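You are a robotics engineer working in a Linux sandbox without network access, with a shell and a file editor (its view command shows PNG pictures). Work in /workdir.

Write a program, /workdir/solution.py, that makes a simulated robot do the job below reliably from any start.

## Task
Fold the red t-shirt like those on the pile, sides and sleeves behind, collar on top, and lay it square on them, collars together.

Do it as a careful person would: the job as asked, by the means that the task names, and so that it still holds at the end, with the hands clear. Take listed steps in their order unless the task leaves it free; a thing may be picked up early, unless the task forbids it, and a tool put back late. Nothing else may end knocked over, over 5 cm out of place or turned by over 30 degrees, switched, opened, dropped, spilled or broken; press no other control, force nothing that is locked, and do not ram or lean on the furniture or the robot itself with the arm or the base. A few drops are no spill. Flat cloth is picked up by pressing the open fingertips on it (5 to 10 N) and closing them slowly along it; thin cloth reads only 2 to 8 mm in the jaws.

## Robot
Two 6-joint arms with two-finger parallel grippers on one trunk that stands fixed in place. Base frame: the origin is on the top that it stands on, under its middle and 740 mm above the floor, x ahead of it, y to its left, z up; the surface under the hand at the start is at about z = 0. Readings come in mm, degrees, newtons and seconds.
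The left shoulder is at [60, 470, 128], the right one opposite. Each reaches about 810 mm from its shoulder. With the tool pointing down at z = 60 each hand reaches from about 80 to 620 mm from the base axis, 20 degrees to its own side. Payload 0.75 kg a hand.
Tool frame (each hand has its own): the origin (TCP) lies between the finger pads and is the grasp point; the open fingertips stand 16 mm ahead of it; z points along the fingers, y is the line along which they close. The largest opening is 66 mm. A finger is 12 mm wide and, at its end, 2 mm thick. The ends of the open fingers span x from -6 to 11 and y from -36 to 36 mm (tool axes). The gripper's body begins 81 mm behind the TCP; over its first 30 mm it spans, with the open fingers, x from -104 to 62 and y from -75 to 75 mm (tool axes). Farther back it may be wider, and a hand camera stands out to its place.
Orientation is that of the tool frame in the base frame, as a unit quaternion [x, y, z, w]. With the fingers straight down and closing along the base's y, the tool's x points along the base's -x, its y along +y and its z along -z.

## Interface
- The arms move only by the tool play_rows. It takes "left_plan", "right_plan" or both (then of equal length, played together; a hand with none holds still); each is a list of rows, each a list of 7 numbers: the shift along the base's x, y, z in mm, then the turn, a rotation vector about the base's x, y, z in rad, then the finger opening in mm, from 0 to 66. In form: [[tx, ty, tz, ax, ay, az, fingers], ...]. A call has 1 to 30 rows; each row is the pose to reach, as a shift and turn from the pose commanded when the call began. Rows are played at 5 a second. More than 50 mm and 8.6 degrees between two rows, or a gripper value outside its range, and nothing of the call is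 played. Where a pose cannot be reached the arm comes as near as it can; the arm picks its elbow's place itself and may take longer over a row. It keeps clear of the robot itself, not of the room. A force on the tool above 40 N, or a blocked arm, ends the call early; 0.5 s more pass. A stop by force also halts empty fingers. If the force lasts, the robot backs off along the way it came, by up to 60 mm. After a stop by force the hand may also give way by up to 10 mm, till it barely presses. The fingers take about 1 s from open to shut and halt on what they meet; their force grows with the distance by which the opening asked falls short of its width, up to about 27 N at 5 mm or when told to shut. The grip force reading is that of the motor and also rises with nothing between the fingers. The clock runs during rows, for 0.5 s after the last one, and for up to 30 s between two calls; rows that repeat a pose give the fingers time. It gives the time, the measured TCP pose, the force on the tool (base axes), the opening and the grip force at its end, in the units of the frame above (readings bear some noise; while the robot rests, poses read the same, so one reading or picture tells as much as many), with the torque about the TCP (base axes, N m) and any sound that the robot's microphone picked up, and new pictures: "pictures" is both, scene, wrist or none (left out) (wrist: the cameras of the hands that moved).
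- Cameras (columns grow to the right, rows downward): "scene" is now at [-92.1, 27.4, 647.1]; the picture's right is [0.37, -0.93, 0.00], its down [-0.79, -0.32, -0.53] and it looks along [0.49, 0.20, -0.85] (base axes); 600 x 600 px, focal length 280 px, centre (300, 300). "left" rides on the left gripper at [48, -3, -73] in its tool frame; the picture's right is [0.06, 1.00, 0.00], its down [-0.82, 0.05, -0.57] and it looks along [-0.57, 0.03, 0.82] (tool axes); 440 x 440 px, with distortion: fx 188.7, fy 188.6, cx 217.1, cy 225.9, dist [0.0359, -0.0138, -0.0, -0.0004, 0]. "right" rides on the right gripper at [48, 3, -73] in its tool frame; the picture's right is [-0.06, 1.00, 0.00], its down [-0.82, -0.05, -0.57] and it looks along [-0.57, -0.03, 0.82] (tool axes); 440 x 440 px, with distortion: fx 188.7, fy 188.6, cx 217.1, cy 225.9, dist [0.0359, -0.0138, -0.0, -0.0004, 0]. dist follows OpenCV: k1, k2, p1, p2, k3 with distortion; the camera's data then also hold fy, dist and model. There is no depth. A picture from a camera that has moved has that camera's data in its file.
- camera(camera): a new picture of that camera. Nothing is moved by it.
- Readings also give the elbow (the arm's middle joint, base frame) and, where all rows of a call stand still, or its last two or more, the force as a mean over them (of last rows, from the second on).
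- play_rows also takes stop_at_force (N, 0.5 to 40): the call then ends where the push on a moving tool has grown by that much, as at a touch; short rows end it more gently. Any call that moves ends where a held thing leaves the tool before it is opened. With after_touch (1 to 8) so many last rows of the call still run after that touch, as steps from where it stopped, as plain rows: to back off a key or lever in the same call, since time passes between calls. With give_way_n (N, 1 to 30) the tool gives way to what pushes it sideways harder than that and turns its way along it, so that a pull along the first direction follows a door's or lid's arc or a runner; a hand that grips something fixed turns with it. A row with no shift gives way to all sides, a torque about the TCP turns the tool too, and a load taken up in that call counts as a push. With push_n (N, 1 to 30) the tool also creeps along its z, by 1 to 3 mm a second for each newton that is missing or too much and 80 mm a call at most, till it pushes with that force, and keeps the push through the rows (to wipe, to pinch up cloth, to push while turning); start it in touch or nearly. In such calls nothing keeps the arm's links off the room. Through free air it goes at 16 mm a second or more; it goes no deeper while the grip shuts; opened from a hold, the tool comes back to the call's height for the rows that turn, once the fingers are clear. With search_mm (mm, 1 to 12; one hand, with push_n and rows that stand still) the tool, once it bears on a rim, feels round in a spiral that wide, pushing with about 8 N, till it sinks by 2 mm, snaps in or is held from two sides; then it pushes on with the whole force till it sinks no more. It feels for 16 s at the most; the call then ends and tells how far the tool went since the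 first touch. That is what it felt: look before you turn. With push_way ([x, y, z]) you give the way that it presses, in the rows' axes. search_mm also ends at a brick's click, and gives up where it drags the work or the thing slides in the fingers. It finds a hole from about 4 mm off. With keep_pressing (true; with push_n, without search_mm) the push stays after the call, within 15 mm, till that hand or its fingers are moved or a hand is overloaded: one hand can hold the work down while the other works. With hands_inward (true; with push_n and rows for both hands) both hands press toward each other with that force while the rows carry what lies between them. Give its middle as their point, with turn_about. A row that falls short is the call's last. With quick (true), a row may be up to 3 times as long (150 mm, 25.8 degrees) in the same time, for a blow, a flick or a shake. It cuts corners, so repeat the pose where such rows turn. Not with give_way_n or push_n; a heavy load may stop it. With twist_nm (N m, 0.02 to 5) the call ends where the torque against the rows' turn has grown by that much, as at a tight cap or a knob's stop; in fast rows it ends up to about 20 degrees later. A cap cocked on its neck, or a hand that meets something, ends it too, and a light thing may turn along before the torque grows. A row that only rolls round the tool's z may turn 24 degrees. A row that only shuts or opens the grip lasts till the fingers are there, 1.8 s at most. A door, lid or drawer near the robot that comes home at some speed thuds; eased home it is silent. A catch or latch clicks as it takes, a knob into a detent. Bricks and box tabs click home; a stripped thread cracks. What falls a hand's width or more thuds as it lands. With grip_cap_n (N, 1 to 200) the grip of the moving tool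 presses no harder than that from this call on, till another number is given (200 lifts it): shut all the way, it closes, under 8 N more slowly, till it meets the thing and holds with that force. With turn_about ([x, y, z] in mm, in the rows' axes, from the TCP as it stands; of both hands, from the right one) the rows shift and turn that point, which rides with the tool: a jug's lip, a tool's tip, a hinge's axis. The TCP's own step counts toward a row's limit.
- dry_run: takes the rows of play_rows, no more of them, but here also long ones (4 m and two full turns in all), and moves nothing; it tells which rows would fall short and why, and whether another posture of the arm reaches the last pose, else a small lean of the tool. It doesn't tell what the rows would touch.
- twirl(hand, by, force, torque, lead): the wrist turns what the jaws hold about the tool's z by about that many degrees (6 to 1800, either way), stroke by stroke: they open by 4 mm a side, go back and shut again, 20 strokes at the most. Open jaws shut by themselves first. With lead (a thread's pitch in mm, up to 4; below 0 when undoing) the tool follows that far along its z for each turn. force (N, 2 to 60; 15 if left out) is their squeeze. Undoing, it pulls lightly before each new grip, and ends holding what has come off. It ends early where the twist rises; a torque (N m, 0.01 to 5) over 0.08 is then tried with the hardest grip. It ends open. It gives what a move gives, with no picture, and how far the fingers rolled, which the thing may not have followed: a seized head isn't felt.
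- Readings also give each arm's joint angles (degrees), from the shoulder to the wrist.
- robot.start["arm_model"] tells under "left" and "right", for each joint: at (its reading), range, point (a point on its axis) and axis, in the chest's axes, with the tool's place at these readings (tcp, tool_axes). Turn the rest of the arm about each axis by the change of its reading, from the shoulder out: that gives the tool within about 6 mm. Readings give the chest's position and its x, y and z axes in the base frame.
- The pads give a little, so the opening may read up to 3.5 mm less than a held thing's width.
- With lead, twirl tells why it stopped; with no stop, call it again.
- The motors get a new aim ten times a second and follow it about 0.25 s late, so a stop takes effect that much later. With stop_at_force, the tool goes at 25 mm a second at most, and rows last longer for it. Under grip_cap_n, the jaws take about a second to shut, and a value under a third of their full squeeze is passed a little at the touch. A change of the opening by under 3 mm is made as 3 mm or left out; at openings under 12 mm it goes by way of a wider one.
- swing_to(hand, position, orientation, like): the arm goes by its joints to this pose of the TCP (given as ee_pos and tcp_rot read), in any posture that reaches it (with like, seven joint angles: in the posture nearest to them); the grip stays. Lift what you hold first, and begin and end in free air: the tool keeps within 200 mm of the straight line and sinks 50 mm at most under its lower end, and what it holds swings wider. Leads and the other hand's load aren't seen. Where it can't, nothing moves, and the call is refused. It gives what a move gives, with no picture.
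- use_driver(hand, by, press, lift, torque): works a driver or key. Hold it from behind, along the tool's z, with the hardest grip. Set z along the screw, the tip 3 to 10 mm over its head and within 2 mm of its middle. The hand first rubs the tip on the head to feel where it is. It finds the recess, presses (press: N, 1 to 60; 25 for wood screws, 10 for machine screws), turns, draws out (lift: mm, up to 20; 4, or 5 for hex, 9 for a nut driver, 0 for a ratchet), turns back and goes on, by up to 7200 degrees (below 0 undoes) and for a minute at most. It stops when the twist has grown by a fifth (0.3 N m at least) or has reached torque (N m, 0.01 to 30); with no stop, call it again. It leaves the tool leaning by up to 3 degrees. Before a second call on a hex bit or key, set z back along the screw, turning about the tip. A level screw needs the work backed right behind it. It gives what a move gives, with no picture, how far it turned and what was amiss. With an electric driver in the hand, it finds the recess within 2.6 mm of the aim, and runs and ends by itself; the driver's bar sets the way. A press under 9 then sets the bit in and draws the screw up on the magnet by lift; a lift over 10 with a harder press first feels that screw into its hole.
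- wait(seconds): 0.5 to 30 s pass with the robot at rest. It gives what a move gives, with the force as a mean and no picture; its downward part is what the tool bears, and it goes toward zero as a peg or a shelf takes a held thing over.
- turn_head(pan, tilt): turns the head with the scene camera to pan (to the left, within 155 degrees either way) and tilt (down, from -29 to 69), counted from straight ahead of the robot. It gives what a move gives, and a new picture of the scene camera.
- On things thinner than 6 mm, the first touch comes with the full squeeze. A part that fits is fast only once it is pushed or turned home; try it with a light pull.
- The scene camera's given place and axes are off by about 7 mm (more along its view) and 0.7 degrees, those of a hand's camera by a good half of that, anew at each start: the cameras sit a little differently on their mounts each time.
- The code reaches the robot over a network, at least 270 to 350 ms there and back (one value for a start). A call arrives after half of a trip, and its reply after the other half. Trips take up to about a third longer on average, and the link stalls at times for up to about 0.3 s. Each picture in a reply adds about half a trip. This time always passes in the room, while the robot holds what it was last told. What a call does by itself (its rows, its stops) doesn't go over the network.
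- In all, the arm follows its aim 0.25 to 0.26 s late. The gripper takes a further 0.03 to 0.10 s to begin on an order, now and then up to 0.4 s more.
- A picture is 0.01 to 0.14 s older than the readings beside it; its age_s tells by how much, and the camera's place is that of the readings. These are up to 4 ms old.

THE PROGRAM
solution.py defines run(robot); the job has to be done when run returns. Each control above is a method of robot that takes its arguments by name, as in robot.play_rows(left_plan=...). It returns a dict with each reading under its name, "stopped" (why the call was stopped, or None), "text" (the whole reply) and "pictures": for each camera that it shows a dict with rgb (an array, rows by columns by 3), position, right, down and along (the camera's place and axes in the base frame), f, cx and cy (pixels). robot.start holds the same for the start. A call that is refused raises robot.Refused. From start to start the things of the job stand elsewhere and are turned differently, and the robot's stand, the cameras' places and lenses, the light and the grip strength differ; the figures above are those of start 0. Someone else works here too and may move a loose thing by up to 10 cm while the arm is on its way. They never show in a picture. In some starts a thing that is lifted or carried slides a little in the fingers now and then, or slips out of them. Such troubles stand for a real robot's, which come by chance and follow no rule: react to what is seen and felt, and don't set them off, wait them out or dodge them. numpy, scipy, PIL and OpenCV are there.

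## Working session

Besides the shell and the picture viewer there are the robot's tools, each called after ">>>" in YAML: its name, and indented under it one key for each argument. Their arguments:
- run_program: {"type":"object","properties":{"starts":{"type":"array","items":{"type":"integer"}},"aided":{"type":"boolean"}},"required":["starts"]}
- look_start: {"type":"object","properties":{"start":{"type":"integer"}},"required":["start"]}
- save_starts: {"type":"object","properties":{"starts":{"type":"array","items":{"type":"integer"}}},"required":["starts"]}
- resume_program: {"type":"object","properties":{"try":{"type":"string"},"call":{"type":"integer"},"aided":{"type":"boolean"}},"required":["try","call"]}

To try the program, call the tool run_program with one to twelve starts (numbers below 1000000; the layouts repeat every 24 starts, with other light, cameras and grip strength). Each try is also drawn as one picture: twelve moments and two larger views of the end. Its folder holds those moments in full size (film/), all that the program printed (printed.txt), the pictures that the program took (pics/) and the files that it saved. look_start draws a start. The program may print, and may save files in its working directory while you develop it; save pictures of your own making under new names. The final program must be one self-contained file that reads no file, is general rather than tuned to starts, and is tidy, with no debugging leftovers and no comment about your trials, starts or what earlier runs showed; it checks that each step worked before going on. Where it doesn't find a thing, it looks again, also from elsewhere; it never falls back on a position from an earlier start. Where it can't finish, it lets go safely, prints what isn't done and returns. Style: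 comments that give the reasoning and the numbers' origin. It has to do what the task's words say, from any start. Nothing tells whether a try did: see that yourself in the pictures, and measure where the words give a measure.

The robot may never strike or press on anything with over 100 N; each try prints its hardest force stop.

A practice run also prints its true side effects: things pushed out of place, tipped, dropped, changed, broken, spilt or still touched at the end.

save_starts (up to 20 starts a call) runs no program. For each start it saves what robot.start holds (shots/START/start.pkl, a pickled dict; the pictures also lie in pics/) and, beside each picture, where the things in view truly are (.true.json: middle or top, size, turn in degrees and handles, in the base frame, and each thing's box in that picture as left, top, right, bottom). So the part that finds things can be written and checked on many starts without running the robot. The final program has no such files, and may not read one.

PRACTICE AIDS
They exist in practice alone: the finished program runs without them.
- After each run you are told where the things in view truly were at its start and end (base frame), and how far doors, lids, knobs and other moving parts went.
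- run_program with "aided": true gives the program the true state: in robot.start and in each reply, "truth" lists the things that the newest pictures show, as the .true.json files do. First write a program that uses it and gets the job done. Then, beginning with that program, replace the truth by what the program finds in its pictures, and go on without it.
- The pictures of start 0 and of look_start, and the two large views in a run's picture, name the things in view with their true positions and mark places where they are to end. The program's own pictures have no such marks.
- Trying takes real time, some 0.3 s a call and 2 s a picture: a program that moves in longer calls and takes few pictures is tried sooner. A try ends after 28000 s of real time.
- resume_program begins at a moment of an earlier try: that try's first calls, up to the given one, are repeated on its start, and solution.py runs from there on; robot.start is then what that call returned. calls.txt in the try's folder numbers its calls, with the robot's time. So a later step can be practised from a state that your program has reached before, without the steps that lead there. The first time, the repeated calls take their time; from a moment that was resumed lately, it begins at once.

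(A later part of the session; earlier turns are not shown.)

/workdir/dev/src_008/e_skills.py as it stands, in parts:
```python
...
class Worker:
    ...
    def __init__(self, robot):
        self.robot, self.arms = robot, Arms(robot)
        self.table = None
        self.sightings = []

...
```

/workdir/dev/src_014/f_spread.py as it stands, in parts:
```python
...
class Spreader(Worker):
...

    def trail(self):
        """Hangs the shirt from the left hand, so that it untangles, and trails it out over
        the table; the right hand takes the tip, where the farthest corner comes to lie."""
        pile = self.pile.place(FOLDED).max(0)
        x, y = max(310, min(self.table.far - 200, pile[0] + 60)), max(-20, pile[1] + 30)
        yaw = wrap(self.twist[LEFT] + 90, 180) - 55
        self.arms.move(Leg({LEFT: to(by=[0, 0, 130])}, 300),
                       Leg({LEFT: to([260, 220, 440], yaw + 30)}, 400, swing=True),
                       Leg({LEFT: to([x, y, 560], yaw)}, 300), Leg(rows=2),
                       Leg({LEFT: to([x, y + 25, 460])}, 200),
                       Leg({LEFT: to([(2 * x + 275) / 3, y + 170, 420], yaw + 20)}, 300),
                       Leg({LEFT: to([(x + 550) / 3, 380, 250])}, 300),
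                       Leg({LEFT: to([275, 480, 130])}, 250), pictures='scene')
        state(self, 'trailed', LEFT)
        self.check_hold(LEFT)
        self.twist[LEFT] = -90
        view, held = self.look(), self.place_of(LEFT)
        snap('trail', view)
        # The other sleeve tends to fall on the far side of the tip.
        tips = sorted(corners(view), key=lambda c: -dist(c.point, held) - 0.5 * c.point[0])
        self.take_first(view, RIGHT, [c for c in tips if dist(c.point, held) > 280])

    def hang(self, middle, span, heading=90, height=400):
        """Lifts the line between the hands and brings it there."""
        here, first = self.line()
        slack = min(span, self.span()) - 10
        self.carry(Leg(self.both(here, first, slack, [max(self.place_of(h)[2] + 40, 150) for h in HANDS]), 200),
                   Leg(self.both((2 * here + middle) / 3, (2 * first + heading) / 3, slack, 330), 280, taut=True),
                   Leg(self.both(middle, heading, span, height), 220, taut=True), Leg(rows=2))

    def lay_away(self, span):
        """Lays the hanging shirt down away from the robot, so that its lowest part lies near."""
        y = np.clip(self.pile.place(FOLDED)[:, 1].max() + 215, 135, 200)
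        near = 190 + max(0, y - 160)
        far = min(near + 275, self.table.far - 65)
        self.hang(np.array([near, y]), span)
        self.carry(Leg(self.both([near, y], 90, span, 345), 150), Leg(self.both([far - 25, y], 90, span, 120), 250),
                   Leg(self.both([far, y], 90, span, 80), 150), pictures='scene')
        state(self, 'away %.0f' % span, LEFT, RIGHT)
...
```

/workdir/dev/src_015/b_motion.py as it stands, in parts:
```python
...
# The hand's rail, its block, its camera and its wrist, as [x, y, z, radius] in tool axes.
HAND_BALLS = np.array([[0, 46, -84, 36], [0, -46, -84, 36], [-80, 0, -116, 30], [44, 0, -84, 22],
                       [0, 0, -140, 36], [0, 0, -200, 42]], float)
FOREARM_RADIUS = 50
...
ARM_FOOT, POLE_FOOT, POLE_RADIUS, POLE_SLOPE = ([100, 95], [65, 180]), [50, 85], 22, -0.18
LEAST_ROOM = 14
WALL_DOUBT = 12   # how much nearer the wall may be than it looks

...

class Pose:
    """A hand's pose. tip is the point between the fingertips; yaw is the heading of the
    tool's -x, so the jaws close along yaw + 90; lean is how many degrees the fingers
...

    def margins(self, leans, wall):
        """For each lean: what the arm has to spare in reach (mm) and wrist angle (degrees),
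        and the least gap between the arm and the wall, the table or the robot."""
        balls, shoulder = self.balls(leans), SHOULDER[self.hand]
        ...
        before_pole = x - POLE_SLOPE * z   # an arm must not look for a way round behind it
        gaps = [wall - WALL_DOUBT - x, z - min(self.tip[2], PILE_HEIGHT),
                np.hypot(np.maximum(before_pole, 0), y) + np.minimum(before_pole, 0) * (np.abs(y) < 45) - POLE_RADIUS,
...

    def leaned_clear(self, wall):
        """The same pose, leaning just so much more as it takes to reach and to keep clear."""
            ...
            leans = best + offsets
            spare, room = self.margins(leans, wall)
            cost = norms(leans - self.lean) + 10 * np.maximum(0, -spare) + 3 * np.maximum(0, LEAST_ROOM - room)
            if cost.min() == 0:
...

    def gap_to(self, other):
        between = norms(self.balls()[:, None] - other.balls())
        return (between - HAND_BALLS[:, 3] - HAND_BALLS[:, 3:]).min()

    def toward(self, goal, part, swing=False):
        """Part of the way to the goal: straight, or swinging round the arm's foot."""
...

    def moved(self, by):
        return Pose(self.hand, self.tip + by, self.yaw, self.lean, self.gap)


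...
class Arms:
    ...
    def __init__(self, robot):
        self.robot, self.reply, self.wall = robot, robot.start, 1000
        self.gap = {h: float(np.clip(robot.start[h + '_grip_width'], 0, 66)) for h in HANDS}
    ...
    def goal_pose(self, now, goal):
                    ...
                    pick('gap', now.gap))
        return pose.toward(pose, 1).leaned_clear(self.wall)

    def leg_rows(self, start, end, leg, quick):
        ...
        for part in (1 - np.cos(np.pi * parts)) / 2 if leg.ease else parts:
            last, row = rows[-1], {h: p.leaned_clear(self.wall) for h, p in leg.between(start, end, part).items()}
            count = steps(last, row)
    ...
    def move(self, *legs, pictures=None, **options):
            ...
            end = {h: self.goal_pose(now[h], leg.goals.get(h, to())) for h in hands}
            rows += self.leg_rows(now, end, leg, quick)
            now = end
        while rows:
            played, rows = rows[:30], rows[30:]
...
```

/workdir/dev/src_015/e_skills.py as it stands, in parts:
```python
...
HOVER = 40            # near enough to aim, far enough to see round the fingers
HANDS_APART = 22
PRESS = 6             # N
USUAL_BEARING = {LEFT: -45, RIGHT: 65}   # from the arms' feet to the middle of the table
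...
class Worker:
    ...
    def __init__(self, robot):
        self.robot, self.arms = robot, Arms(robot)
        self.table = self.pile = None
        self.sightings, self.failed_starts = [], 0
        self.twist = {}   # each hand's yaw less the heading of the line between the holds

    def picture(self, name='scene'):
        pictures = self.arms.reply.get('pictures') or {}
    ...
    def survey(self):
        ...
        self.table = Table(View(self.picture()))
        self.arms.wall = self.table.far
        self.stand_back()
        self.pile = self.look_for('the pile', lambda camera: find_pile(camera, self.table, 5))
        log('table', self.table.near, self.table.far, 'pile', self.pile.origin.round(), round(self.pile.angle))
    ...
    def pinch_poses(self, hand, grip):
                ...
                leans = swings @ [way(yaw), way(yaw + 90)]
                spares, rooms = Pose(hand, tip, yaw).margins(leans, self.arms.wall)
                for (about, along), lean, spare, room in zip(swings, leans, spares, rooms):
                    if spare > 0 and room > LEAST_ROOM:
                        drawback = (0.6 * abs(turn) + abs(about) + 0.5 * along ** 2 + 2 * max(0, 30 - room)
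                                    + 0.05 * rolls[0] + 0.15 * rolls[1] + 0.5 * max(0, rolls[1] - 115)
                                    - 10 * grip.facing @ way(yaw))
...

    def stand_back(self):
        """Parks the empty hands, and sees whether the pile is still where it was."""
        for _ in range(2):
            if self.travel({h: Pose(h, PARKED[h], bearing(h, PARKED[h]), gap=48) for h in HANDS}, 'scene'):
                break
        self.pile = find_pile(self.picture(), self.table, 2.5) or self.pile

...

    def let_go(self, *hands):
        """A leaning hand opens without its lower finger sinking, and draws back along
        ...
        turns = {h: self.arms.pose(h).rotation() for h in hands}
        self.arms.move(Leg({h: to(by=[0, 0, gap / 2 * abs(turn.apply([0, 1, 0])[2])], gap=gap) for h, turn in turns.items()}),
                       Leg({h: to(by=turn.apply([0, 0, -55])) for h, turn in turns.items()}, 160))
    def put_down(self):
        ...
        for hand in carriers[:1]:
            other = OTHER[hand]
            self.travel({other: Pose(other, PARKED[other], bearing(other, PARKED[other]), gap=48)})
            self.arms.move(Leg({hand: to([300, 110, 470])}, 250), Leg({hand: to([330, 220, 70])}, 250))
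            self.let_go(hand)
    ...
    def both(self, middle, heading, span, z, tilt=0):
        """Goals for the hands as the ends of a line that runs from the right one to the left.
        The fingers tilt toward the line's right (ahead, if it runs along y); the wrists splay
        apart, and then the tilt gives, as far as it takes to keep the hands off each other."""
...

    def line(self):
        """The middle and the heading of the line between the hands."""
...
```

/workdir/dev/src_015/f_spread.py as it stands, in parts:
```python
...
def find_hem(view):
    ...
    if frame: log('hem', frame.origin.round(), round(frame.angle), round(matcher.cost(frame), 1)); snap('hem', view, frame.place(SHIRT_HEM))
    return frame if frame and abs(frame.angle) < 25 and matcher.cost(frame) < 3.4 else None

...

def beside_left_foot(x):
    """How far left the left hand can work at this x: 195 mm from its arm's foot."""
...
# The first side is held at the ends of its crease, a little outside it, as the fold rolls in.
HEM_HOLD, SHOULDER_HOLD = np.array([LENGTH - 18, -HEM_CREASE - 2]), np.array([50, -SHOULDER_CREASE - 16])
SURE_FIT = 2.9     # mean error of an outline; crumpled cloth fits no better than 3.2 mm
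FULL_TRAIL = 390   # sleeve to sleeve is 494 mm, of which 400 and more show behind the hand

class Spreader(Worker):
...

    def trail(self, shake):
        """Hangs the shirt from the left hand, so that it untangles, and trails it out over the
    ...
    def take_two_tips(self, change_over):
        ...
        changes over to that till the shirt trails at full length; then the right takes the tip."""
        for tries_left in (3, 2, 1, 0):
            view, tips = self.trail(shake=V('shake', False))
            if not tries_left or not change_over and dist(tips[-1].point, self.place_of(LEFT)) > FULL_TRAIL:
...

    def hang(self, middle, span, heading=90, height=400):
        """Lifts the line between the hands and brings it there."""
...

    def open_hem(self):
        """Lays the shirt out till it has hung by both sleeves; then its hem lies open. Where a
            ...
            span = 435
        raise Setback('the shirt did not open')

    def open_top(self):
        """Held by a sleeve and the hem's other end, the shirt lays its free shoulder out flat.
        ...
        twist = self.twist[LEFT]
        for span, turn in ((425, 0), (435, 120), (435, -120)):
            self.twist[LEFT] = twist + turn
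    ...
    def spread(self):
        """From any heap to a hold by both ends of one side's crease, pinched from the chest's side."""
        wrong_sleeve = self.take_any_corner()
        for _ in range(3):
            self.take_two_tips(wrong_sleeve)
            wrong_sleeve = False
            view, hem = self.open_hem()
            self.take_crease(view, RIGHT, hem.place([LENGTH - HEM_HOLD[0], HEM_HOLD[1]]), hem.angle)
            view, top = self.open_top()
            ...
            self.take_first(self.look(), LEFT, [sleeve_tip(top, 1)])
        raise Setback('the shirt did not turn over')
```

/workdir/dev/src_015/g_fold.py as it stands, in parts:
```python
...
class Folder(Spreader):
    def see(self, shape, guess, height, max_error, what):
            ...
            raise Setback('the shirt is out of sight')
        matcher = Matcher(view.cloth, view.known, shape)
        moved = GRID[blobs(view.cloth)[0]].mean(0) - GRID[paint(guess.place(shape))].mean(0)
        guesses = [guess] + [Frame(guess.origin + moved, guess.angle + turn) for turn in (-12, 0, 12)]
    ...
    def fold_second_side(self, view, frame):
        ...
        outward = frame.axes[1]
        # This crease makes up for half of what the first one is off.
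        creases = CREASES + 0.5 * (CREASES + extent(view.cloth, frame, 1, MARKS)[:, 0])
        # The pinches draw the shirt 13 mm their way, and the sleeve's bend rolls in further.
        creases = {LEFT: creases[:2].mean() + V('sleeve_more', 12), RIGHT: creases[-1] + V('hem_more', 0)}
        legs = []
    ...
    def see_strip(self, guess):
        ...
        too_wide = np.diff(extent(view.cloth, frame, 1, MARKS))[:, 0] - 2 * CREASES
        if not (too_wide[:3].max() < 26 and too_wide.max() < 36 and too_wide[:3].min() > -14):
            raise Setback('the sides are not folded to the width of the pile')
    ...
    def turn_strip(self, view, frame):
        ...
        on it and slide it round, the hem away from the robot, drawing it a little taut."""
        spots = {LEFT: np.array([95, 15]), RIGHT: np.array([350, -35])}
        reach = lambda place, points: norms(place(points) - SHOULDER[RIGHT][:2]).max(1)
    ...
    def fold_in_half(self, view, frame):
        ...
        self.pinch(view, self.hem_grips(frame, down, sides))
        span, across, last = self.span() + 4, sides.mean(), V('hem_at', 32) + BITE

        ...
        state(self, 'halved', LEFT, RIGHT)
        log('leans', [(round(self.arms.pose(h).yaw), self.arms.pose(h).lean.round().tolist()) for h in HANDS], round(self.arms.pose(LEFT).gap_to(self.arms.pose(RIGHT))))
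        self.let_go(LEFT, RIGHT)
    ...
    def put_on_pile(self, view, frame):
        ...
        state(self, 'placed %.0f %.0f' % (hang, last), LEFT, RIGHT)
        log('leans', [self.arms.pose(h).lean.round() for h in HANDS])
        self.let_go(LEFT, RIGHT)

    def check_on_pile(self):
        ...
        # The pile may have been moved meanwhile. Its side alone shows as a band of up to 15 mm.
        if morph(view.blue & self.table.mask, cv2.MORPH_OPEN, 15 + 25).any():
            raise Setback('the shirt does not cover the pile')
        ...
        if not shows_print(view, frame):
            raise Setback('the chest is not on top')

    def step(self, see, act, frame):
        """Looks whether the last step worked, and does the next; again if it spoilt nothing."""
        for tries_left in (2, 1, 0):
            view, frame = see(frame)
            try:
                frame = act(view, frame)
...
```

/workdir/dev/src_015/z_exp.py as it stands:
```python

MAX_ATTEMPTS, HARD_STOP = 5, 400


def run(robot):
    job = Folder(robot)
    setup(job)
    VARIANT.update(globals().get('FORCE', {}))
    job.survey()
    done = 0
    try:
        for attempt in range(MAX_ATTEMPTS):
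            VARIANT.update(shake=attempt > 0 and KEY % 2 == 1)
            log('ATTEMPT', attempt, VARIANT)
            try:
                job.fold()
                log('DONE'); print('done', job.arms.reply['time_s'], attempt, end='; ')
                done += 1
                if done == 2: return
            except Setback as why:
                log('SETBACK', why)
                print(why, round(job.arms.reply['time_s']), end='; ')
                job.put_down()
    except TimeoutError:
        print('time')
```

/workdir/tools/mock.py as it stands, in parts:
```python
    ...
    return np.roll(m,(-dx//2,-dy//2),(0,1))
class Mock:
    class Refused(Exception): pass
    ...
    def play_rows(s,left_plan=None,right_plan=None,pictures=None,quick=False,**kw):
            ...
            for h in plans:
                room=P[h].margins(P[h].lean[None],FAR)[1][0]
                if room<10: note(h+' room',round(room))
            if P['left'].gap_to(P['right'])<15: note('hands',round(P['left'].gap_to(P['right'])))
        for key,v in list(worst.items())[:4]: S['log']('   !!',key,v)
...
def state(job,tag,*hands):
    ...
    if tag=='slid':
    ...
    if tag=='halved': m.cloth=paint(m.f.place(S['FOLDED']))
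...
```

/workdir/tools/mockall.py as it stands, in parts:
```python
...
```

View /workdir/out/a.png

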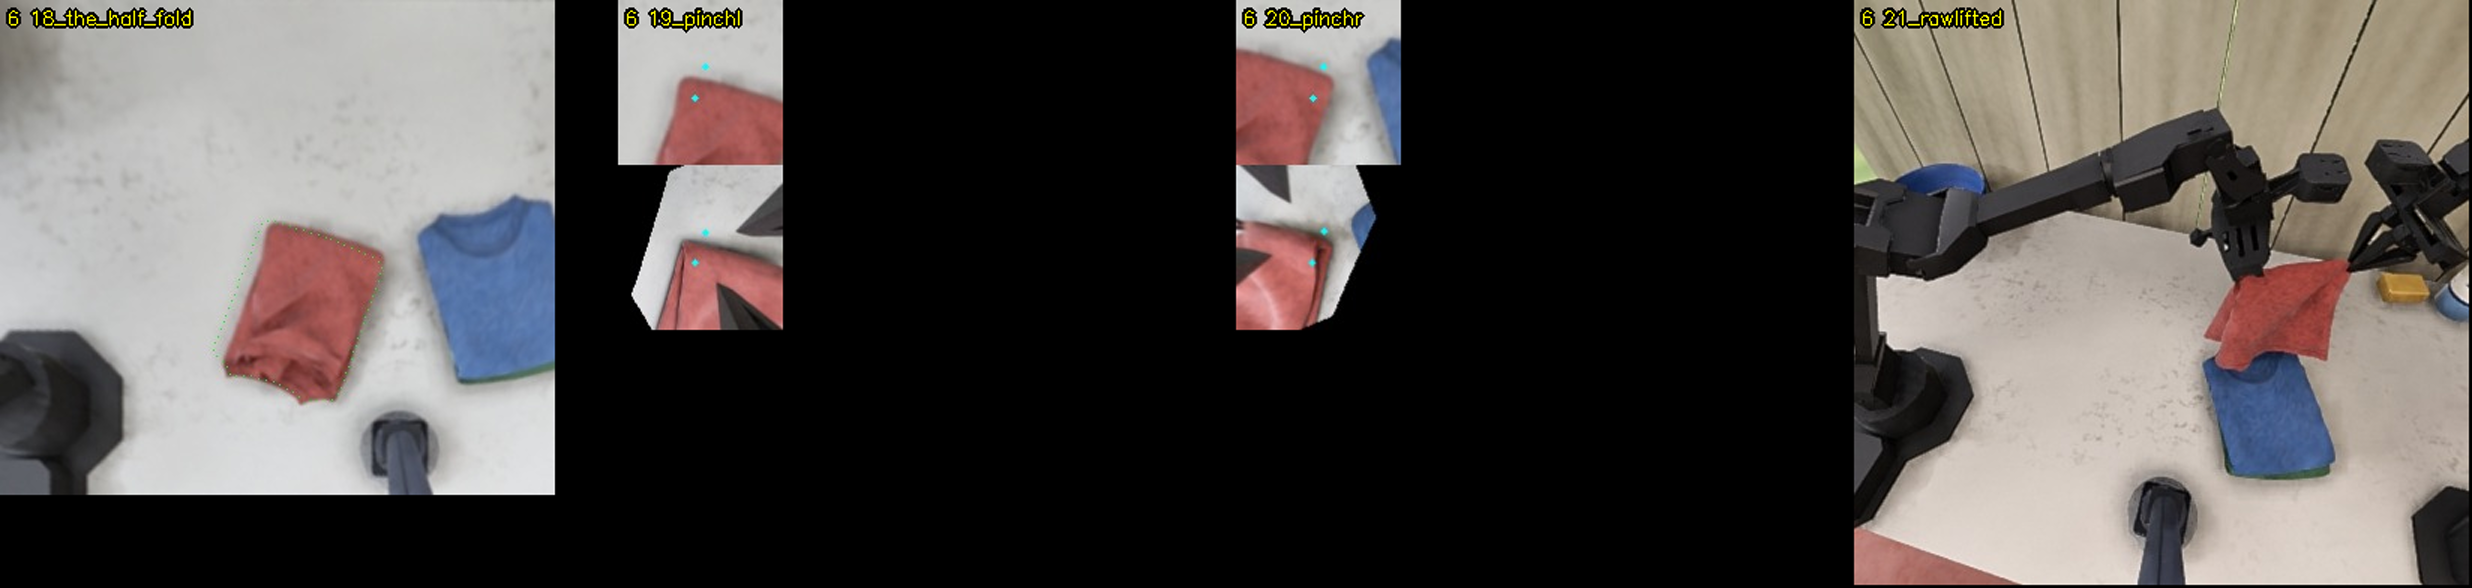

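```bash
cd /workdir; python3 - <<'EOF'
import re
def sub(f, a, b, n=1):
    s=open('src/'+f).read(); assert s.count(a)>=1, (f,a); 
    if n==1: assert s.count(a)==1,(f,a,s.count(a))
    open('src/'+f,'w').write(s.replace(a,b))
f='b_motion.py'
sub(f,"""HAND_BALLS = np.array([[0, 46, -84, 36], [0, -46, -84, 36], [-80, 0, -116, 30], [44, 0, -84, 22],
                       [0, 0, -140, 36], [0, 0, -200, 42]], float)""","""HAND_BALLS = np.array([[0, 46, -84, 36], [0, -46, -84, 36], [-83, 10, -110, 29], [-83, -10, -110, 29],
                       [44, 0, -84, 22], [0, 0, -140, 36], [0, 0, -200, 42]], float)""")
sub(f,"LEAST_ROOM = 14\n","LEAST_ROOM, HANDS_APART = 14, 22   # a hand may truly lie 10 mm from where it is read\n")
sub(f,"""class Pose:
""",'''class Room:
    """What the arms must keep off: the wall's x and the frame of the pile."""
    wall, pile = 1000, None

    def floor(self, points):
        """How high the table is built up below points, with a hand's breadth round the pile."""
        if self.pile is None:
            return 0
        off = np.abs(self.pile.local(points) - [FOLDED_LENGTH / 2, 0]) - [FOLDED_LENGTH / 2, FOLDED_WIDTH / 2]
        return (PILE_HEIGHT - 6) * (off.max(-1) < 25)   # the pile is soft, so less room will do


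class Pose:
''')
sub(f,"def margins(self, leans, wall):","def margins(self, leans, room):")
sub(f,"the wall, the table or the robot.","the room or the robot itself.")
sub(f,"gaps = [wall - WALL_DOUBT - x, z - min(self.tip[2], PILE_HEIGHT),","gaps = [room.wall - WALL_DOUBT - x, z - np.maximum(min(self.tip[2], PILE_HEIGHT), room.floor(balls)),")
sub(f,"def leaned_clear(self, wall):","def leaned_clear(self, room):")
sub(f,"""            spare, room = self.margins(leans, wall)
            cost = norms(leans - self.lean) + 10 * np.maximum(0, -spare) + 3 * np.maximum(0, LEAST_ROOM - room)""","""            spare, clear = self.margins(leans, room)
            cost = norms(leans - self.lean) + 10 * np.maximum(0, -spare) + 3 * np.maximum(0, LEAST_ROOM - clear)""")
sub(f,"""    def moved(self, by):
        return Pose(self.hand, self.tip + by, self.yaw, self.lean, self.gap)
""",'''    def moved(self, by=0, lean=0):
        return Pose(self.hand, self.tip + by, self.yaw, self.lean + lean, self.gap)


def kept_clear(row, room):
    """The row with each hand clear of the room, and the wrists splayed just so far as
    it takes to keep the hands off each other."""
    if len(row) == 1:
        return {h: pose.leaned_clear(room) for h, pose in row.items()}
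    apart, tried = unit((row[LEFT].tip - row[RIGHT].tip)[:2]), []
    for splay in range(0, 41, 4):
        tried.append({h: row[h].moved(lean=-SIDE[h] * splay * apart).leaned_clear(room) for h in HANDS})
        if hands_gap(tried[-1]) >= HANDS_APART:
            break
    return max(tried, key=hands_gap)


def hands_gap(row):
    between = norms(row[LEFT].balls()[:, None] - row[RIGHT].balls())
    return (between - HAND_BALLS[:, 3] - HAND_BALLS[:, 3:]).min()
''')
sub(f,"""    def gap_to(self, other):
        between = norms(self.balls()[:, None] - other.balls())
        return (between - HAND_BALLS[:, 3] - HAND_BALLS[:, 3:]).min()

""","")
sub(f,"self.robot, self.reply, self.wall = robot, robot.start, 1000","self.robot, self.reply, self.room = robot, robot.start, Room()")
sub(f,"return pose.toward(pose, 1).leaned_clear(self.wall)","return pose.toward(pose, 1).leaned_clear(self.room)")
sub(f,"last, row = rows[-1], {h: p.leaned_clear(self.wall) for h, p in leg.between(start, end, part).items()}","last, row = rows[-1], kept_clear(leg.between(start, end, part), self.room)")
sub(f,"""            rows += self.leg_rows(now, end, leg, quick)
            now = end
""","""            rows += self.leg_rows(now, kept_clear(end, self.room), leg, quick)
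            now = rows[-1]
""")
f='e_skills.py'
sub(f,"HANDS_APART = 22\n","")
sub(f,"""        self.table = self.pile = None
""","""        self.table = None
""")
sub(f,"""    def picture(self, name='scene'):""","""    @property
    def pile(self):
        return self.arms.room.pile

    def picture(self, name='scene'):""")
sub(f,"self.arms.wall = self.table.far","self.arms.room.wall = self.table.far")
sub(f,"self.pile = self.look_for(","self.arms.room.pile = self.look_for(")
sub(f,"self.pile = find_pile(","self.arms.room.pile = find_pile(")
sub(f,"""                spares, rooms = Pose(hand, tip, yaw).margins(leans, self.arms.wall)
                for (about, along), lean, spare, room in zip(swings, leans, spares, rooms):
                    if spare > 0 and room > LEAST_ROOM:
                        drawback = (0.6 * abs(turn) + abs(about) + 0.5 * along ** 2 + 2 * max(0, 30 - room)
""","""                margins = Pose(hand, tip, yaw).margins(leans, self.arms.room)
                for (about, along), lean, spare, clear in zip(swings, leans, *margins):
                    if spare > 0 and clear > LEAST_ROOM:
                        drawback = (0.6 * abs(turn) + 0.7 * abs(about) + 0.01 * about ** 2 + 0.5 * along ** 2 + 2 * max(0, 30 - clear)
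""")
sub(f,"""        for _ in range(2):
            if self.travel({h: Pose(h, PARKED[h], bearing(h, PARKED[h]), gap=48) for h in HANDS}, 'scene'):
                break
""","""        self.park(*HANDS, pictures='scene')
""")
sub(f,"""    def stand_back(self):""","""    def park(self, *hands, pictures=None):
        for _ in range(2):
            if self.travel({h: Pose(h, PARKED[h], bearing(h, PARKED[h]), gap=48) for h in hands}, pictures):
                break

    def stand_back(self):""")
sub(f,"""            other = OTHER[hand]
            self.travel({other: Pose(other, PARKED[other], bearing(other, PARKED[other]), gap=48)})
""","""            self.park(OTHER[hand])
""")
sub(f,"def let_go(self, *hands):","def let_go(self, *hands, aside=(0, 0)):")
sub(f,"to(by=[0, 0, gap / 2 * abs(turn.apply([0, 1, 0])[2])], gap=gap)","to(by=at(aside, gap / 2 * abs(turn.apply([0, 1, 0])[2])), gap=gap)")
s=open('src/'+f).read(); a=s.index('        The fingers tilt toward the line'); b=s.index('    def line(self)')
s=s[:a]+'''        The fingers tilt toward the line's right (ahead, if it runs along y), as far as the hands
        then keep off each other."""
        for share in (1, 0.6, 0.2):
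            goals = {h: to(self.aim(h, np.asarray(middle)[:2] + SIDE[h] * span / 2 * way(heading), height),
                           heading + self.twist[h], share * tilt * way(heading - 90))
                     for h, height in zip(HANDS, np.broadcast_to(z, 2))}
            row = {h: self.arms.goal_pose(self.arms.pose(h), goals[h]) for h in HANDS}
            if hands_gap(kept_clear(row, self.arms.room)) >= HANDS_APART:
                break
        return goals

'''+s[b:]
open('src/'+f,'w').write(s)

f='f_spread.py'
sub(f,"return frame if frame and abs(frame.angle) < 25 and matcher.cost(frame) < 3.4 else None","""# A wavy hem fits within 4.3 mm; other edges do that only when they lie at a slant.
    return frame if frame and matcher.cost(frame) + abs(frame.angle) / 25 < 4.5 else None""")
sub(f,"np.array([50, -SHOULDER_CREASE - 16])","np.array([50, -SHOULDER_CREASE - 6])")
sub(f,"FULL_TRAIL = 390","FULL_TRAIL = 380")
sub(f,"""def beside_left_foot(x):""",'''def far_tips(view, held):
    """How far the shirt trails from where it is held, and the corners at that end, best first.
    Of a cuff's two corners, the sleeve's tip tends to lie farther from the robot."""
    edge = outline(view.cloth)
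    if not len(edge):
        raise Setback('the shirt is out of sight')
    end = edge[np.argmax(norms(edge - held))]
    curled = Corner(end, unit(held - end))   # a tip that has curled up shows no corner
    tips = [c for c in corners(view) if dist(c.point, held) > dist(end, held) - 80] + [curled]
    tips.sort(key=lambda c: 25 * (c is curled) - dist(c.point, held) - 0.25 * c.point[0])
    log('tips', round(dist(end, held)), [round(dist(c.point, held)) for c in tips]); snap('trail', view, dots=[tips[0].point])
    return dist(end, held), tips


def beside_left_foot(x):''')
s=open('src/'+f).read(); a=s.index('    def trail(self'); b=s.index('    def hang(self')
s=s[:a]+'''    def trail(self):
        """Hangs the shirt from the left hand, so that it untangles, and trails it out over the table."""
        pile = self.pile.place(FOLDED).max(0)
        x, y = max(310, min(self.table.far - 200, pile[0] + 60)), max(-20, pile[1] + 30)
        yaw = wrap(self.twist[LEFT] + 90, 180) - 55
        for tries_left in (1, 0):
            # Near its foot the arm reads its own speeding up as a force, so the swing starts gently.
            done = self.arms.move(Leg({LEFT: to(by=[0, 0, max(0, 135 - self.place_of(LEFT)[2])])}, 250),
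                                  Leg({LEFT: to([260, 220, 440], yaw + 30)}, 280, ease=True, swing=True),
                                  Leg({LEFT: to([x, y, 560], yaw)}, 300), Leg(rows=2),
                                  Leg({LEFT: to([x, y + 25, 460])}, 200),
                                  Leg({LEFT: to([(2 * x + 275) / 3, y + 170, 420], yaw + 20)}, 300),
                                  Leg({LEFT: to([(x + 550) / 3, 380, 250])}, 300),
                                  Leg({LEFT: to([275, 480, 130])}, 250), pictures='scene')
            state(self, 'trailed', LEFT)
            self.check_hold(LEFT)
            if done:
                break
            if not tries_left:
                raise Setback('the hand was held up')
        self.twist[LEFT] = -90

    def take_two_tips(self, change_over):
        """Whatever the shirt hangs by, a sleeve or a corner of the hem hangs lowest. The left hand
        changes over to that till the shirt trails at full length; then the right takes the tip."""
        for tries_left in (3, 2, 1, 0):
            self.trail()
            view, held = self.look(), self.place_of(LEFT)[:2]
            length, tips = far_tips(view, held)
            if not tries_left or not change_over and length > FULL_TRAIL:
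                return self.take_first(view, RIGHT, tips)
            self.let_go(LEFT)
            self.stand_back()
            view = self.look()
            self.take_first(view, LEFT, far_tips(view, held)[1])
            change_over = False

'''+s[b:]
a=s.index('    def open_hem(self'); b=s.index('    def open_top(self')
s=s[:a]+'''    def free_sleeve(self, view):
        """The tip of a sleeve that has hung down between the hands, or None, and whether that is
        sure. It lies nearest the robot. A cuff is 100 mm wide; the hem's corners have longer sides."""
        error, side, top = find_top(view, (1, -1))
        if error < SURE_FIT:
            return sleeve_tip(top, side), True
        free = [c for c in corners(view) if min(dist(c.point, self.place_of(h)) for h in HANDS) > 120]
        lowest = min(free, key=lambda c: c.point[0], default=None)
        log('cuff', lowest and (lowest.point.round(), lowest.sides))
        return lowest if lowest and min(lowest.sides) < 118 else None, False

    def open_hem(self):
        """Lays the shirt out till it has hung by both sleeves; then its hem lies open. Else the
        nearer hand changes over to the free sleeve. Gives no hem if the shirt is tangled."""
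        span = self.span() + 35
        for tries_left in (2, 1, 0):
            self.lay_away(min(span, SLEEVE_SPAN))
            view = self.look()
            hem = find_hem(view)
            if hem:
                return view, hem
            tip, sure = self.free_sleeve(view)
            if not tip or not (tries_left or sure):
                break
            hand = min(HANDS, key=lambda h: dist(self.place_of(h), tip.point))
            if not tries_left or not self.pinch_poses(hand, Grip.on(tip, hand)):
                break
            self.let_go(hand)
            self.take_first(view, hand, [tip])
            span = SLEEVE_SPAN if sure else self.span() + 45
        return view, None

'''+s[b:]
s=s.replace("""            if not tip or not (tries_left or sure):
                break
            hand = min(HANDS, key=lambda h: dist(self.place_of(h), tip.point))
            if not tries_left or not self.pinch_poses(hand, Grip.on(tip, hand)):
                break
""","""            if not (tip and tries_left):
                break
            hand = min(HANDS, key=lambda h: dist(self.place_of(h), tip.point))
            if not self.pinch_poses(hand, Grip.on(tip, hand)):
                break
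""").replace("""        for tries_left in (2, 1, 0):
            self.lay_away""","""        for tries_left in (3, 2, 1, 0):
            self.lay_away""")
s=s.replace("""        wrong_sleeve = self.take_any_corner()
        for _ in range(3):
            self.take_two_tips(wrong_sleeve)
            wrong_sleeve = False
            view, hem = self.open_hem()
""","""        change_over, tangles = self.take_any_corner(), 0
        for _ in range(5):
            self.take_two_tips(change_over)
            view, hem = self.open_hem()
            # A tangle falls out when the shirt hangs from one hand; if not, then from another corner.
            tangles += not hem
            change_over = not hem and tangles % 2 == 0
            if not hem:
                log('TANGLED')
                self.let_go(RIGHT)
                self.park(RIGHT)
                continue
""").replace("raise Setback('the shirt did not turn over')","raise Setback('the shirt did not open')")
s=s.replace("FULL_TRAIL = 380","SLEEVE_SPAN = 435  # the holds on the sleeves' tips are 458 mm apart, less what the pinches gather\nFULL_TRAIL = 380")
s=s.replace("((425, 0), (435, 120), (435, -120))","((SLEEVE_SPAN - 10, 0), (SLEEVE_SPAN, 120), (SLEEVE_SPAN, -120))")
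open('src/'+f,'w').write(s)

f='g_fold.py'
sub(f,"""        matcher = Matcher(view.cloth, view.known, shape)
        moved = GRID[blobs(view.cloth)[0]].mean(0)""","""        view.cloth = blobs(view.cloth)[0]
        matcher = Matcher(view.cloth, view.known, shape)
        moved = GRID[view.cloth].mean(0)""")
sub(f,"""        # This crease makes up for half of what the first one is off.
        creases = CREASES + 0.5 * (CREASES + extent(view.cloth, frame, 1, MARKS)[:, 0])
""","")
sub(f,"creases = {LEFT: creases[:2].mean() + V('sleeve_more', 12), RIGHT: creases[-1] + V('hem_more', 0)}","creases = {LEFT: SHOULDER_CREASE + V('sleeve_more', 19), RIGHT: HEM_CREASE + V('hem_more', 2)}")
sub(f,"too_wide[:3].min() > -14","too_wide[:3].min() > -22")
sub(f,"spots = {LEFT: np.array([95, 15]),","spots = {LEFT: np.array(V('spot', [95, 15])),")
sub(f,"V('hem_at', 32)","V('hem_at', 44)")
sub(f,"round(self.arms.pose(LEFT).gap_to(self.arms.pose(RIGHT)))","round(hands_gap({h: self.arms.pose(h) for h in HANDS}))")
sub(f,"""        log('leans', [self.arms.pose(h).lean.round() for h in HANDS])
        self.let_go(LEFT, RIGHT)""","""        log('leans', [self.arms.pose(h).lean.round() for h in HANDS], round(hands_gap({h: self.arms.pose(h) for h in HANDS})))
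        # The hands draw back as they open, or the front fingers would push a wrinkle into the chest.
        self.let_go(LEFT, RIGHT, aside=V('back', 0) * self.pile.axes[0])""")
sub(f,"""        if morph(view.blue & self.table.mask, cv2.MORPH_OPEN, 15 + 25).any():""","""        if (morph(view.blue, cv2.MORPH_OPEN, 15 + 25) & morph(view.cloth, cv2.MORPH_DILATE, 30)).any():""")
sub(f,"""            raise Setback('the chest is not on top')
""","""            raise Setback('the chest is not on top')
        # The sun lies straight below the collar.
        aside = frame.local(GRID[view.yellow & view.cloth].mean(0))[1] - box[1].mean()
        log('sun aside', round(aside))
        if abs(aside) > 25:
            raise Setback('the collar is not in the middle')
""")
s=open('tools/mock.py').read()
s=s.replace("margins(P[h].lean[None],FAR)","margins(P[h].lean[None],ROOM)").replace("if P['left'].gap_to(P['right'])<15: note('hands',round(P['left'].gap_to(P['right'])))","if S['hands_gap'](P)<17: note('hands',round(S['hands_gap'](P)))")
s=s.replace("class Mock:","ROOM=S['Room'](); ROOM.wall=FAR; ROOM.pile=Frame(np.array(PILE[:2])+108*S['way'](PILE[2]),PILE[2]+180)\nclass Mock:")
s=s.replace("f=Frame(L,h+180-az([255,-50])); m.f=Frame(f.place([-88,-15]),f.angle)","sp=np.array(S['V']('spot',[95,15])); f=Frame(L,h+180-az([350,-35]-sp)); m.f=Frame(f.place([7,0]-sp),f.angle)")
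open('tools/mock.py','w').write(s)
open('src/z_exp.py','w').write('''

MAX_ATTEMPTS, HARD_STOP = 5, 400


def run(robot):
    job = Folder(robot)
    setup(job)
    job.survey()
    done = 0
    try:
        for attempt in range(MAX_ATTEMPTS):
            key = KEY + attempt
            VARIANT.update(spot=[[95, 15], [42, 0]][key % 2], back=[0, 14][key // 2 % 2], drag=[6, 14][key // 4 % 2])
            VARIANT.update(globals().get('FORCE', {}))
            log('ATTEMPT', attempt, VARIANT)
            try:
                job.fold()
                log('DONE'); print('done', job.arms.reply['time_s'], attempt, end='; ')
                done += 1
                if done == 2: return
            except Setback as why:
                log('SETBACK', why)
                print(why, round(job.arms.reply['time_s']), end='; ')
                job.put_down()
    except TimeoutError:
        print('time')
''')
EOF
tools/build.sh; time python3 tools/mock.py 666 78 -209 3 | cut -c1-190
```

```text
built
the chest is not on top 142;   3.2 #2 table -86.0 668.0 pile [ 186. -204.] -177
  3.2 #2 ATTEMPT 0 {'spot': [95, 15], 'back': 0, 'drag': 6}
  3.2 #2 top [-59. 291.] -12 -1 7.2
  5.7 #3 pinch left [ 32. 304.] closing -129 yaw -59 [-7. 12.] guess [0. 0.] shift [0. 0.]
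  8.8 #4 pinched real 1 l [ 32. 304.  14.] F[0 0 0] w3.5/0
  8.8 #4    .. rows 30
 17.0 #6 trailed real 1 l [275. 480. 130.] F[0 0 0] w3.5/0
 17.0 #6 tips 485 [484, 431, 485]
 19.5 #7 pinch right [297.  13.] closing 63 yaw -27 [0. 0.] guess [0. 0.] shift [0. 0.]
 22.6 #8 pinched real 2 r [297.  13.  14.] F[0 0 0] w3.5/0
 29.2 #10 away 435 real 2 l [465. 352.  80.] F[0 0 0] w3.5/0 r [465. -82.  80.] F[0 0 0] w3.5/0
 29.2 #10 hem [193. 135.] 0 0.8
 32.8 #12 pinch right [211.  62.] closing 90 yaw 0 [0. 0.] guess [0. 0.] shift [0. 0.]
 35.9 #13 pinched real 2 r [211.  62.  14.] F[0 0 0] w3.5/0
 43.3 #15 toward 425 real 2 l [210. 345.  40.] F[0 0 0] w3.5/0 r [210. -80.  85.] F[0 0 0] w3.5/0
 43.3 #15 top [408. 283.] -136 1 0.6
 47.7 #17 pinch left [435. 183.] closing 122 yaw -148 [0. 0.] guess [0. 0.] shift [0. 0.]
 50.8 #18 pinched real 3 l [435. 183.  14.] F[0 0 0] w3.5/0
 54.9 #19 hung 387 real 3 l [550. 337. 390.] F[0 0 0] w3.5/0 r [554. -50. 390.] F[0 0 0] w3.5/0
 60.9 #21 laid 387 real 3 l [231. 348.  12.] F[0 0 0] w3.5/0 r [235. -39.  12.] F[0 0 0] w3.5/0
 65.1 #23 see the first side [321. 385.] -92 from [308. 387.] -92 0.7 [[-84.0, -81.0, -79.0, -76.0, -74.0], [180.0, 222.0, 160.0, 159.0, 155.0]] [[8.0, 11.0, 8.0], [438.0, 440.0, 438.0]]
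 65.1 #23 seen real 4
 67.8 #24 pinch right [447. -38.] closing -2 yaw 88 [0. 7.] guess [0. 0.] shift [0. 0.]
 70.9 #25 pinched real 4 r [447. -38.  14.] F[0 0 0] w3.5/0
 70.9 #26 pinch left [543. 260.] closing -2 yaw -92 [0. 0.] guess [0. 0.] shift [0. 0.]
 74.0 #27 pinched real 4 l [543. 260.  14.] F[0 0 0] w3.5/0
 78.4 #29 flap real 4 l [318. 267.  28.] F[0 0 0] w3.5/0 r [335. -34.  18.] F[0 0 0] w3.5/0
 82.4 #31 see the second side [330. 384.] -92 from [334. 385.] -92 0.4 [[-82.0, -80.0, -77.0, -74.0, -72.0], [83.0, 79.0, 78.0, 75.0, 71.0]] [[10.0, 13.0, 9.0], [433.0, 437.0, 435.0]]
 82.4 #31 seen real 5
 95.0 #35 slid real 5 l [168.  31.  28.] F[0 0 0] w3.5/0 r [434. -38.  20.] F[0 0 0] w3.5/0
 99.0 #37 see the second side [76. 22.] -3 from [80. 22.] -4 0.7 [[-82.0, -79.0, -76.0, -76.0, -73.0], [83.0, 80.0, 78.0, 76.0, 72.0]] [[7.0, 13.0, 9.0], [435.0, 437.0, 433.0]]
 99.0 #37 seen real 6
 99.0 #37 see the second side [76. 22.] -3 from [80. 22.] -4 0.7 [[-82.0, -79.0, -76.0, -76.0, -73.0], [83.0, 80.0, 78.0, 76.0, 72.0]] [[7.0, 13.0, 9.0], [435.0, 437.0, 433.0]]
 99.0 #37 seen real 6
101.7 #38 pinch left [504.  52.] closing -3 yaw -93 [ -2. -28.] guess [0. 0.] shift [4. 2.]
104.8 #39 pinched real 6 l [505.  53.  17.] F[0 0 0] w3.5/0
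104.8 #40 pinch right [497. -60.] closing -3 yaw 87 [ 2. 28.] guess [0. 0.] shift [ 4. -2.]
107.9 #41 pinched real 6 r [499. -61.  17.] F[0 0 0] w3.5/0
113.9 #43 halved real 7 l [154.  76.  26.] F[0 0 0] w3.5/0 r [147. -41.  26.] F[0 0 0] w3.5/0
113.9 #43 leans [(-93, [30.0, -25.0]), (87, [13.0, 31.0])] 31
117.9 #45 see the half fold [73. 21.] -3 from [86. 21.] -3 1.3 [[-88.0, -85.0, nan, nan, nan], [86.0, 84.0, nan, nan, nan]] [[9.0, 16.0, 11.0], [213.0, 215.0, 214.0]]
117.9 #45 seen real 7
120.4 #46 pinch left [282.  72.] closing -3 yaw -93 [ -1. -21.] guess [1. 1.] shift [5. 5.]
123.5 #47 pinched real 7 l [284.  73.  23.] F[0 0 0] w3.5/0
123.5 #48 pinch right [275. -54.] closing -3 yaw 87 [ 2. 28.] guess [ 0. -0.] shift [ 6. -6.]
126.6 #49 pinched real 8 r [278. -57.  23.] F[0 0 0] w3.5/0
131.9 #50 lifted real 8 l [ 178. -137.  256.] F[0 0 0] w3.5/0 r [ 184. -271.  255.] F[0 0 0] w3.5/0
137.1 #52 placed 180 192 real 8 l [  -9. -146.   58.] F[0 0 0] w3.5/0 r [  -2. -280.   58.] F[0 0 0] w3.5/0
137.1 #52 leans [array([-11., -12.]), array([35.,  2.])] 23
142.1 #54 end real 8
142.1 #54 see the shirt on the pile [ 184. -203.] -177 from [ 186. -204.] -177 0.5 [[-89.0, -87.0, nan, nan, nan], [88.0, 86.0, nan, nan, nan]] [[9.0, 13.0, 7.0], [213.0, 216.0, 214.0]]
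142.1 #54 seen real 8
142.1 #54 final size [-6. -4.] turn 0 off [[7.0, 7.0, 1.0, 0.0], [1.0, -3.0, 2.0, -2.0]] proud [3. 2. 1. 1.]
142.1 #55 SETBACK the chest is not on top

cpu 8.264742851257324
real	0m9.059s
user	0m8.814s
sys	0m0.525s
```

```bash
cd /workdir; time FORCE="dict(spot=[42,0],back=14,drag=14)" python3 tools/mockall.py 2>&1 | cut -c1-200
```

```text
== 0 670 [255.0, -141.0] -9.0
114.7 #43 leans [(74, [0.0, -32.0]), (74, [-5.0, 23.0])] 55
138.7 #52 leans [array([ 30., -29.]), array([39., 18.])] 30
== 1 620 [118.0, -197.0] 11.0
113.3 #43 leans [(74, [1.0, -31.0]), (74, [-9.0, 16.0])] 38
137.1 #52 leans [array([ -1., -20.]), array([33., 14.])] 29
== 2 570 [176.0, -184.0] 26.0
114.7 #43 leans [(66, [-6.0, -35.0]), (54, [4.0, 7.0])] 22
139.1 #52 leans [array([ 11., -29.]), array([31., 11.])] 27
== 3 670 [182.0, -163.0] -2.0
114.5 #43 leans [(72, [2.0, -31.0]), (78, [-4.0, 15.0])] 36
138.3 #52 leans [array([ 15., -22.]), array([36., 23.])] 27
== 4 570 [79.0, -213.0] -7.0
112.3 #43 leans [(66, [-18.0, -35.0]), (54, [9.0, -0.0])] 28
136.3 #52 leans [array([ -8., -15.]), array([35., -0.])] 31
== 5 none
== 6 620 [215.0, -131.0] 14.0
114.9 #43 leans [(70, [11.0, -23.0]), (70, [19.0, 15.0])] 27
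138.9 #52 leans [array([ 20., -19.]), array([28., 31.])] 33
== 7 none
== 8 620 [134.0, -191.0] 19.0
114.7 #43 leans [(74, [-1.0, -32.0]), (74, [-9.0, 16.0])] 38
138.5 #52 leans [array([  1., -18.]), array([32., 15.])] 23
== 9 none
== 10 620 [70.0, -214.0] 2.0
114.1 #43 leans [(-82, [28.0, -25.0]), (86, [17.0, 30.0])] 23
137.5 #52 leans [array([-12., -13.]), array([35.,  1.])] 27
== 11 670 [78.0, -225.0] 3.0
114.7 #43 leans [(80, [10.0, -5.0]), (86, [20.0, 25.0])] 22
138.1 #52 leans [array([-10., -16.]), array([35.,  2.])] 30
== 12 none
== 13 none
== 14 620 [185.0, -183.0] 23.0
115.1 #43 leans [(74, [2.0, -31.0]), (74, [-9.0, 16.0])] 38
138.9 #52 leans [array([ 13., -28.]), array([28., 16.])] 26
== 15 620 [213.0, -150.0] 9.0
115.5 #43 leans [(74, [-1.0, -32.0]), (74, [-6.0, 14.0])] 34
139.5 #52 leans [array([ 19., -19.]), array([31., 29.])] 31
== 16 570 [107.0, -203.0] -28.0
 59.0 #20    !! right room (7, 5, {'left': [141.0, 294.0, 26.0], 'right': [226.0, -83.0, 26.0]})
112.3 #43 leans [(66, [-18.0, -35.0]), (54, [9.0, -0.0])] 28
136.5 #52 leans [array([  3., -19.]), array([36., -6.])] 29
== 17 670 [243.0, -93.0] -23.0
114.5 #43 leans [(66, [17.0, -24.0]), (66, [29.0, 15.0])] 31
138.5 #52 leans [array([ 21., -27.]), array([38.,  1.])] 32
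== 18 620 [138.0, -198.0] 22.0
114.7 #43 leans [(74, [-1.0, -32.0]), (74, [-9.0, 16.0])] 38
138.5 #52 leans [array([  1., -18.]), array([32., 13.])] 22
== 19 none
== 20 none
== 21 670 [208.0, -114.0] 2.0
113.5 #43 leans [(66, [17.0, -24.0]), (66, [29.0, 13.0])] 29
137.5 #52 leans [array([ 16., -22.]), array([35., 25.])] 33
== 22 none
== 23 620 [104.0, -200.0] 21.0
113.5 #43 leans [(74, [1.0, -31.0]), (74, [-9.0, 16.0])] 38
137.3 #52 leans [array([ -8., -18.]), array([33., 13.])] 29
real	1m8.202s
user	2m8.370s
sys	0m4.574s
```

```bash
cd /workdir; for s in 3 6 8 11 12 15 16 19 22 25; do echo $s $(grep -h 'leans \[(' runs/015_start$s/log.txt | head -1); done; python3 - <<'EOF'
s=open('/workdir/tools/mockall.py').read()
s=s.replace("""    if not t: return '== %d none'%n
""","""    if not t:
        import re,math
        for f in sorted(glob.glob('/workdir/runs/01*_start%d/log.txt'%n)):
            m=re.search(r'pile \\[\\s*(\\S+)\\s+(\\S+)\\s*\\] (\\S+)',open(f).read())
            if m: x,y,a=map(float,m.groups()); t=dict(centre=[round(x+108*math.cos(math.radians(a))),round(y+108*math.sin(math.radians(a)))],yaw=a+90)
    if not t: return '== %d none'%n
""")
open('/workdir/tools/mockall.py','w').write(s)
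EOF
FORCE="dict(spot=[42,0],back=14,drag=14)" python3 tools/mockall.py 5 7 9 12 13 19 20 22 2>&1 | cut -c1-200
```

```text
3 140.9 #42 leans [(71, [11.0, -29.0]), (66, [-13.0, 28.0])] 85
6 131.4 #42 leans [(71, [8.0, -31.0]), (71, [10.0, 10.0])] 21
8 205.0 #59 leans [(72, [11.0, -29.0]), (77, [-15.0, 8.0])] 32
11 150.6 #42 leans [(-93, [26.0, -27.0]), (87, [28.0, 27.0])] 24
12 322.6 #95 leans [(60, [-14.0, -37.0]), (60, [6.0, 4.0])] 16
15 172.6 #51 leans [(69, [11.0, -29.0]), (75, [-5.0, 7.0])] 38
16 176.4 #53 leans [(63, [-12.0, -37.0]), (51, [9.0, -2.0])] 25
19 141.2 #42 leans [(-82, [31.0, -25.0]), (86, [22.0, 27.0])] 26
22 139.3 #42 leans [(71, [-2.0, -31.0]), (71, [-7.0, 21.0])] 46
25 300.2 #82 leans [(72, [-5.0, -33.0]), (72, [-7.0, 17.0])] 45
== 5 620 [240, -82] -23.0
115.3 #43 leans [(66, [18.0, -21.0]), (54, [24.0, 16.0])] 31
139.3 #52 leans [array([ 22., -22.]), array([35.,  3.])] 27
== 7 620 [30, -244] 4.0
114.5 #43 leans [(-90, [14.0, -31.0]), (90, [31.0, 23.0])] 25
137.7 #52 leans [array([-26., -22.]), array([35.,  2.])] 51
== 9 570 [78, -194] -2.0
112.3 #43 leans [(66, [-18.0, -35.0]), (54, [9.0, -0.0])] 28
136.5 #52 leans [array([ -8., -12.]), array([35.,  3.])] 24
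== 12 570 [44, -224] 11.0
112.3 #43 leans [(66, [-18.0, -35.0]), (54, [9.0, -0.0])] 28
136.5 #52 leans [array([-23., -20.]), array([34.,  6.])] 43
== 13 520 [63, -195] -18.0
112.3 #43 leans [(60, [-16.0, -33.0]), (54, [6.0, 2.0])] 23
136.5 #52 leans [array([ -8., -11.]), array([35., -7.])] 25
== 19 620 [56, -186] -18.0
114.1 #43 leans [(-82, [28.0, -25.0]), (86, [13.0, 31.0])] 27
137.3 #52 leans [array([-13.,  -6.]), array([36., -3.])] 35
== 20 520 [6, -222] -18.0
111.7 #43 leans [(60, [-13.0, -34.0]), (54, [6.0, 3.0])] 22
135.9 #52 leans [array([-29.,  -8.]), array([ 33., -11.])] 43
== 22 620 [92, -166] -2.0
113.3 #43 leans [(74, [1.0, -31.0]), (74, [-9.0, 16.0])] 38
137.1 #52 leans [array([ -6., -10.]), array([36., 15.])] 26
```

```bash
cd /workdir; sed -i 's/^ORDER = .*/ORDER = [0, 4, 5, 7, 9, 10, 11, 14, 17, 18, 20, 23]/' src/y_debug.py; tools/build.sh; cp -r src dev/src_016
```

```text
built
```

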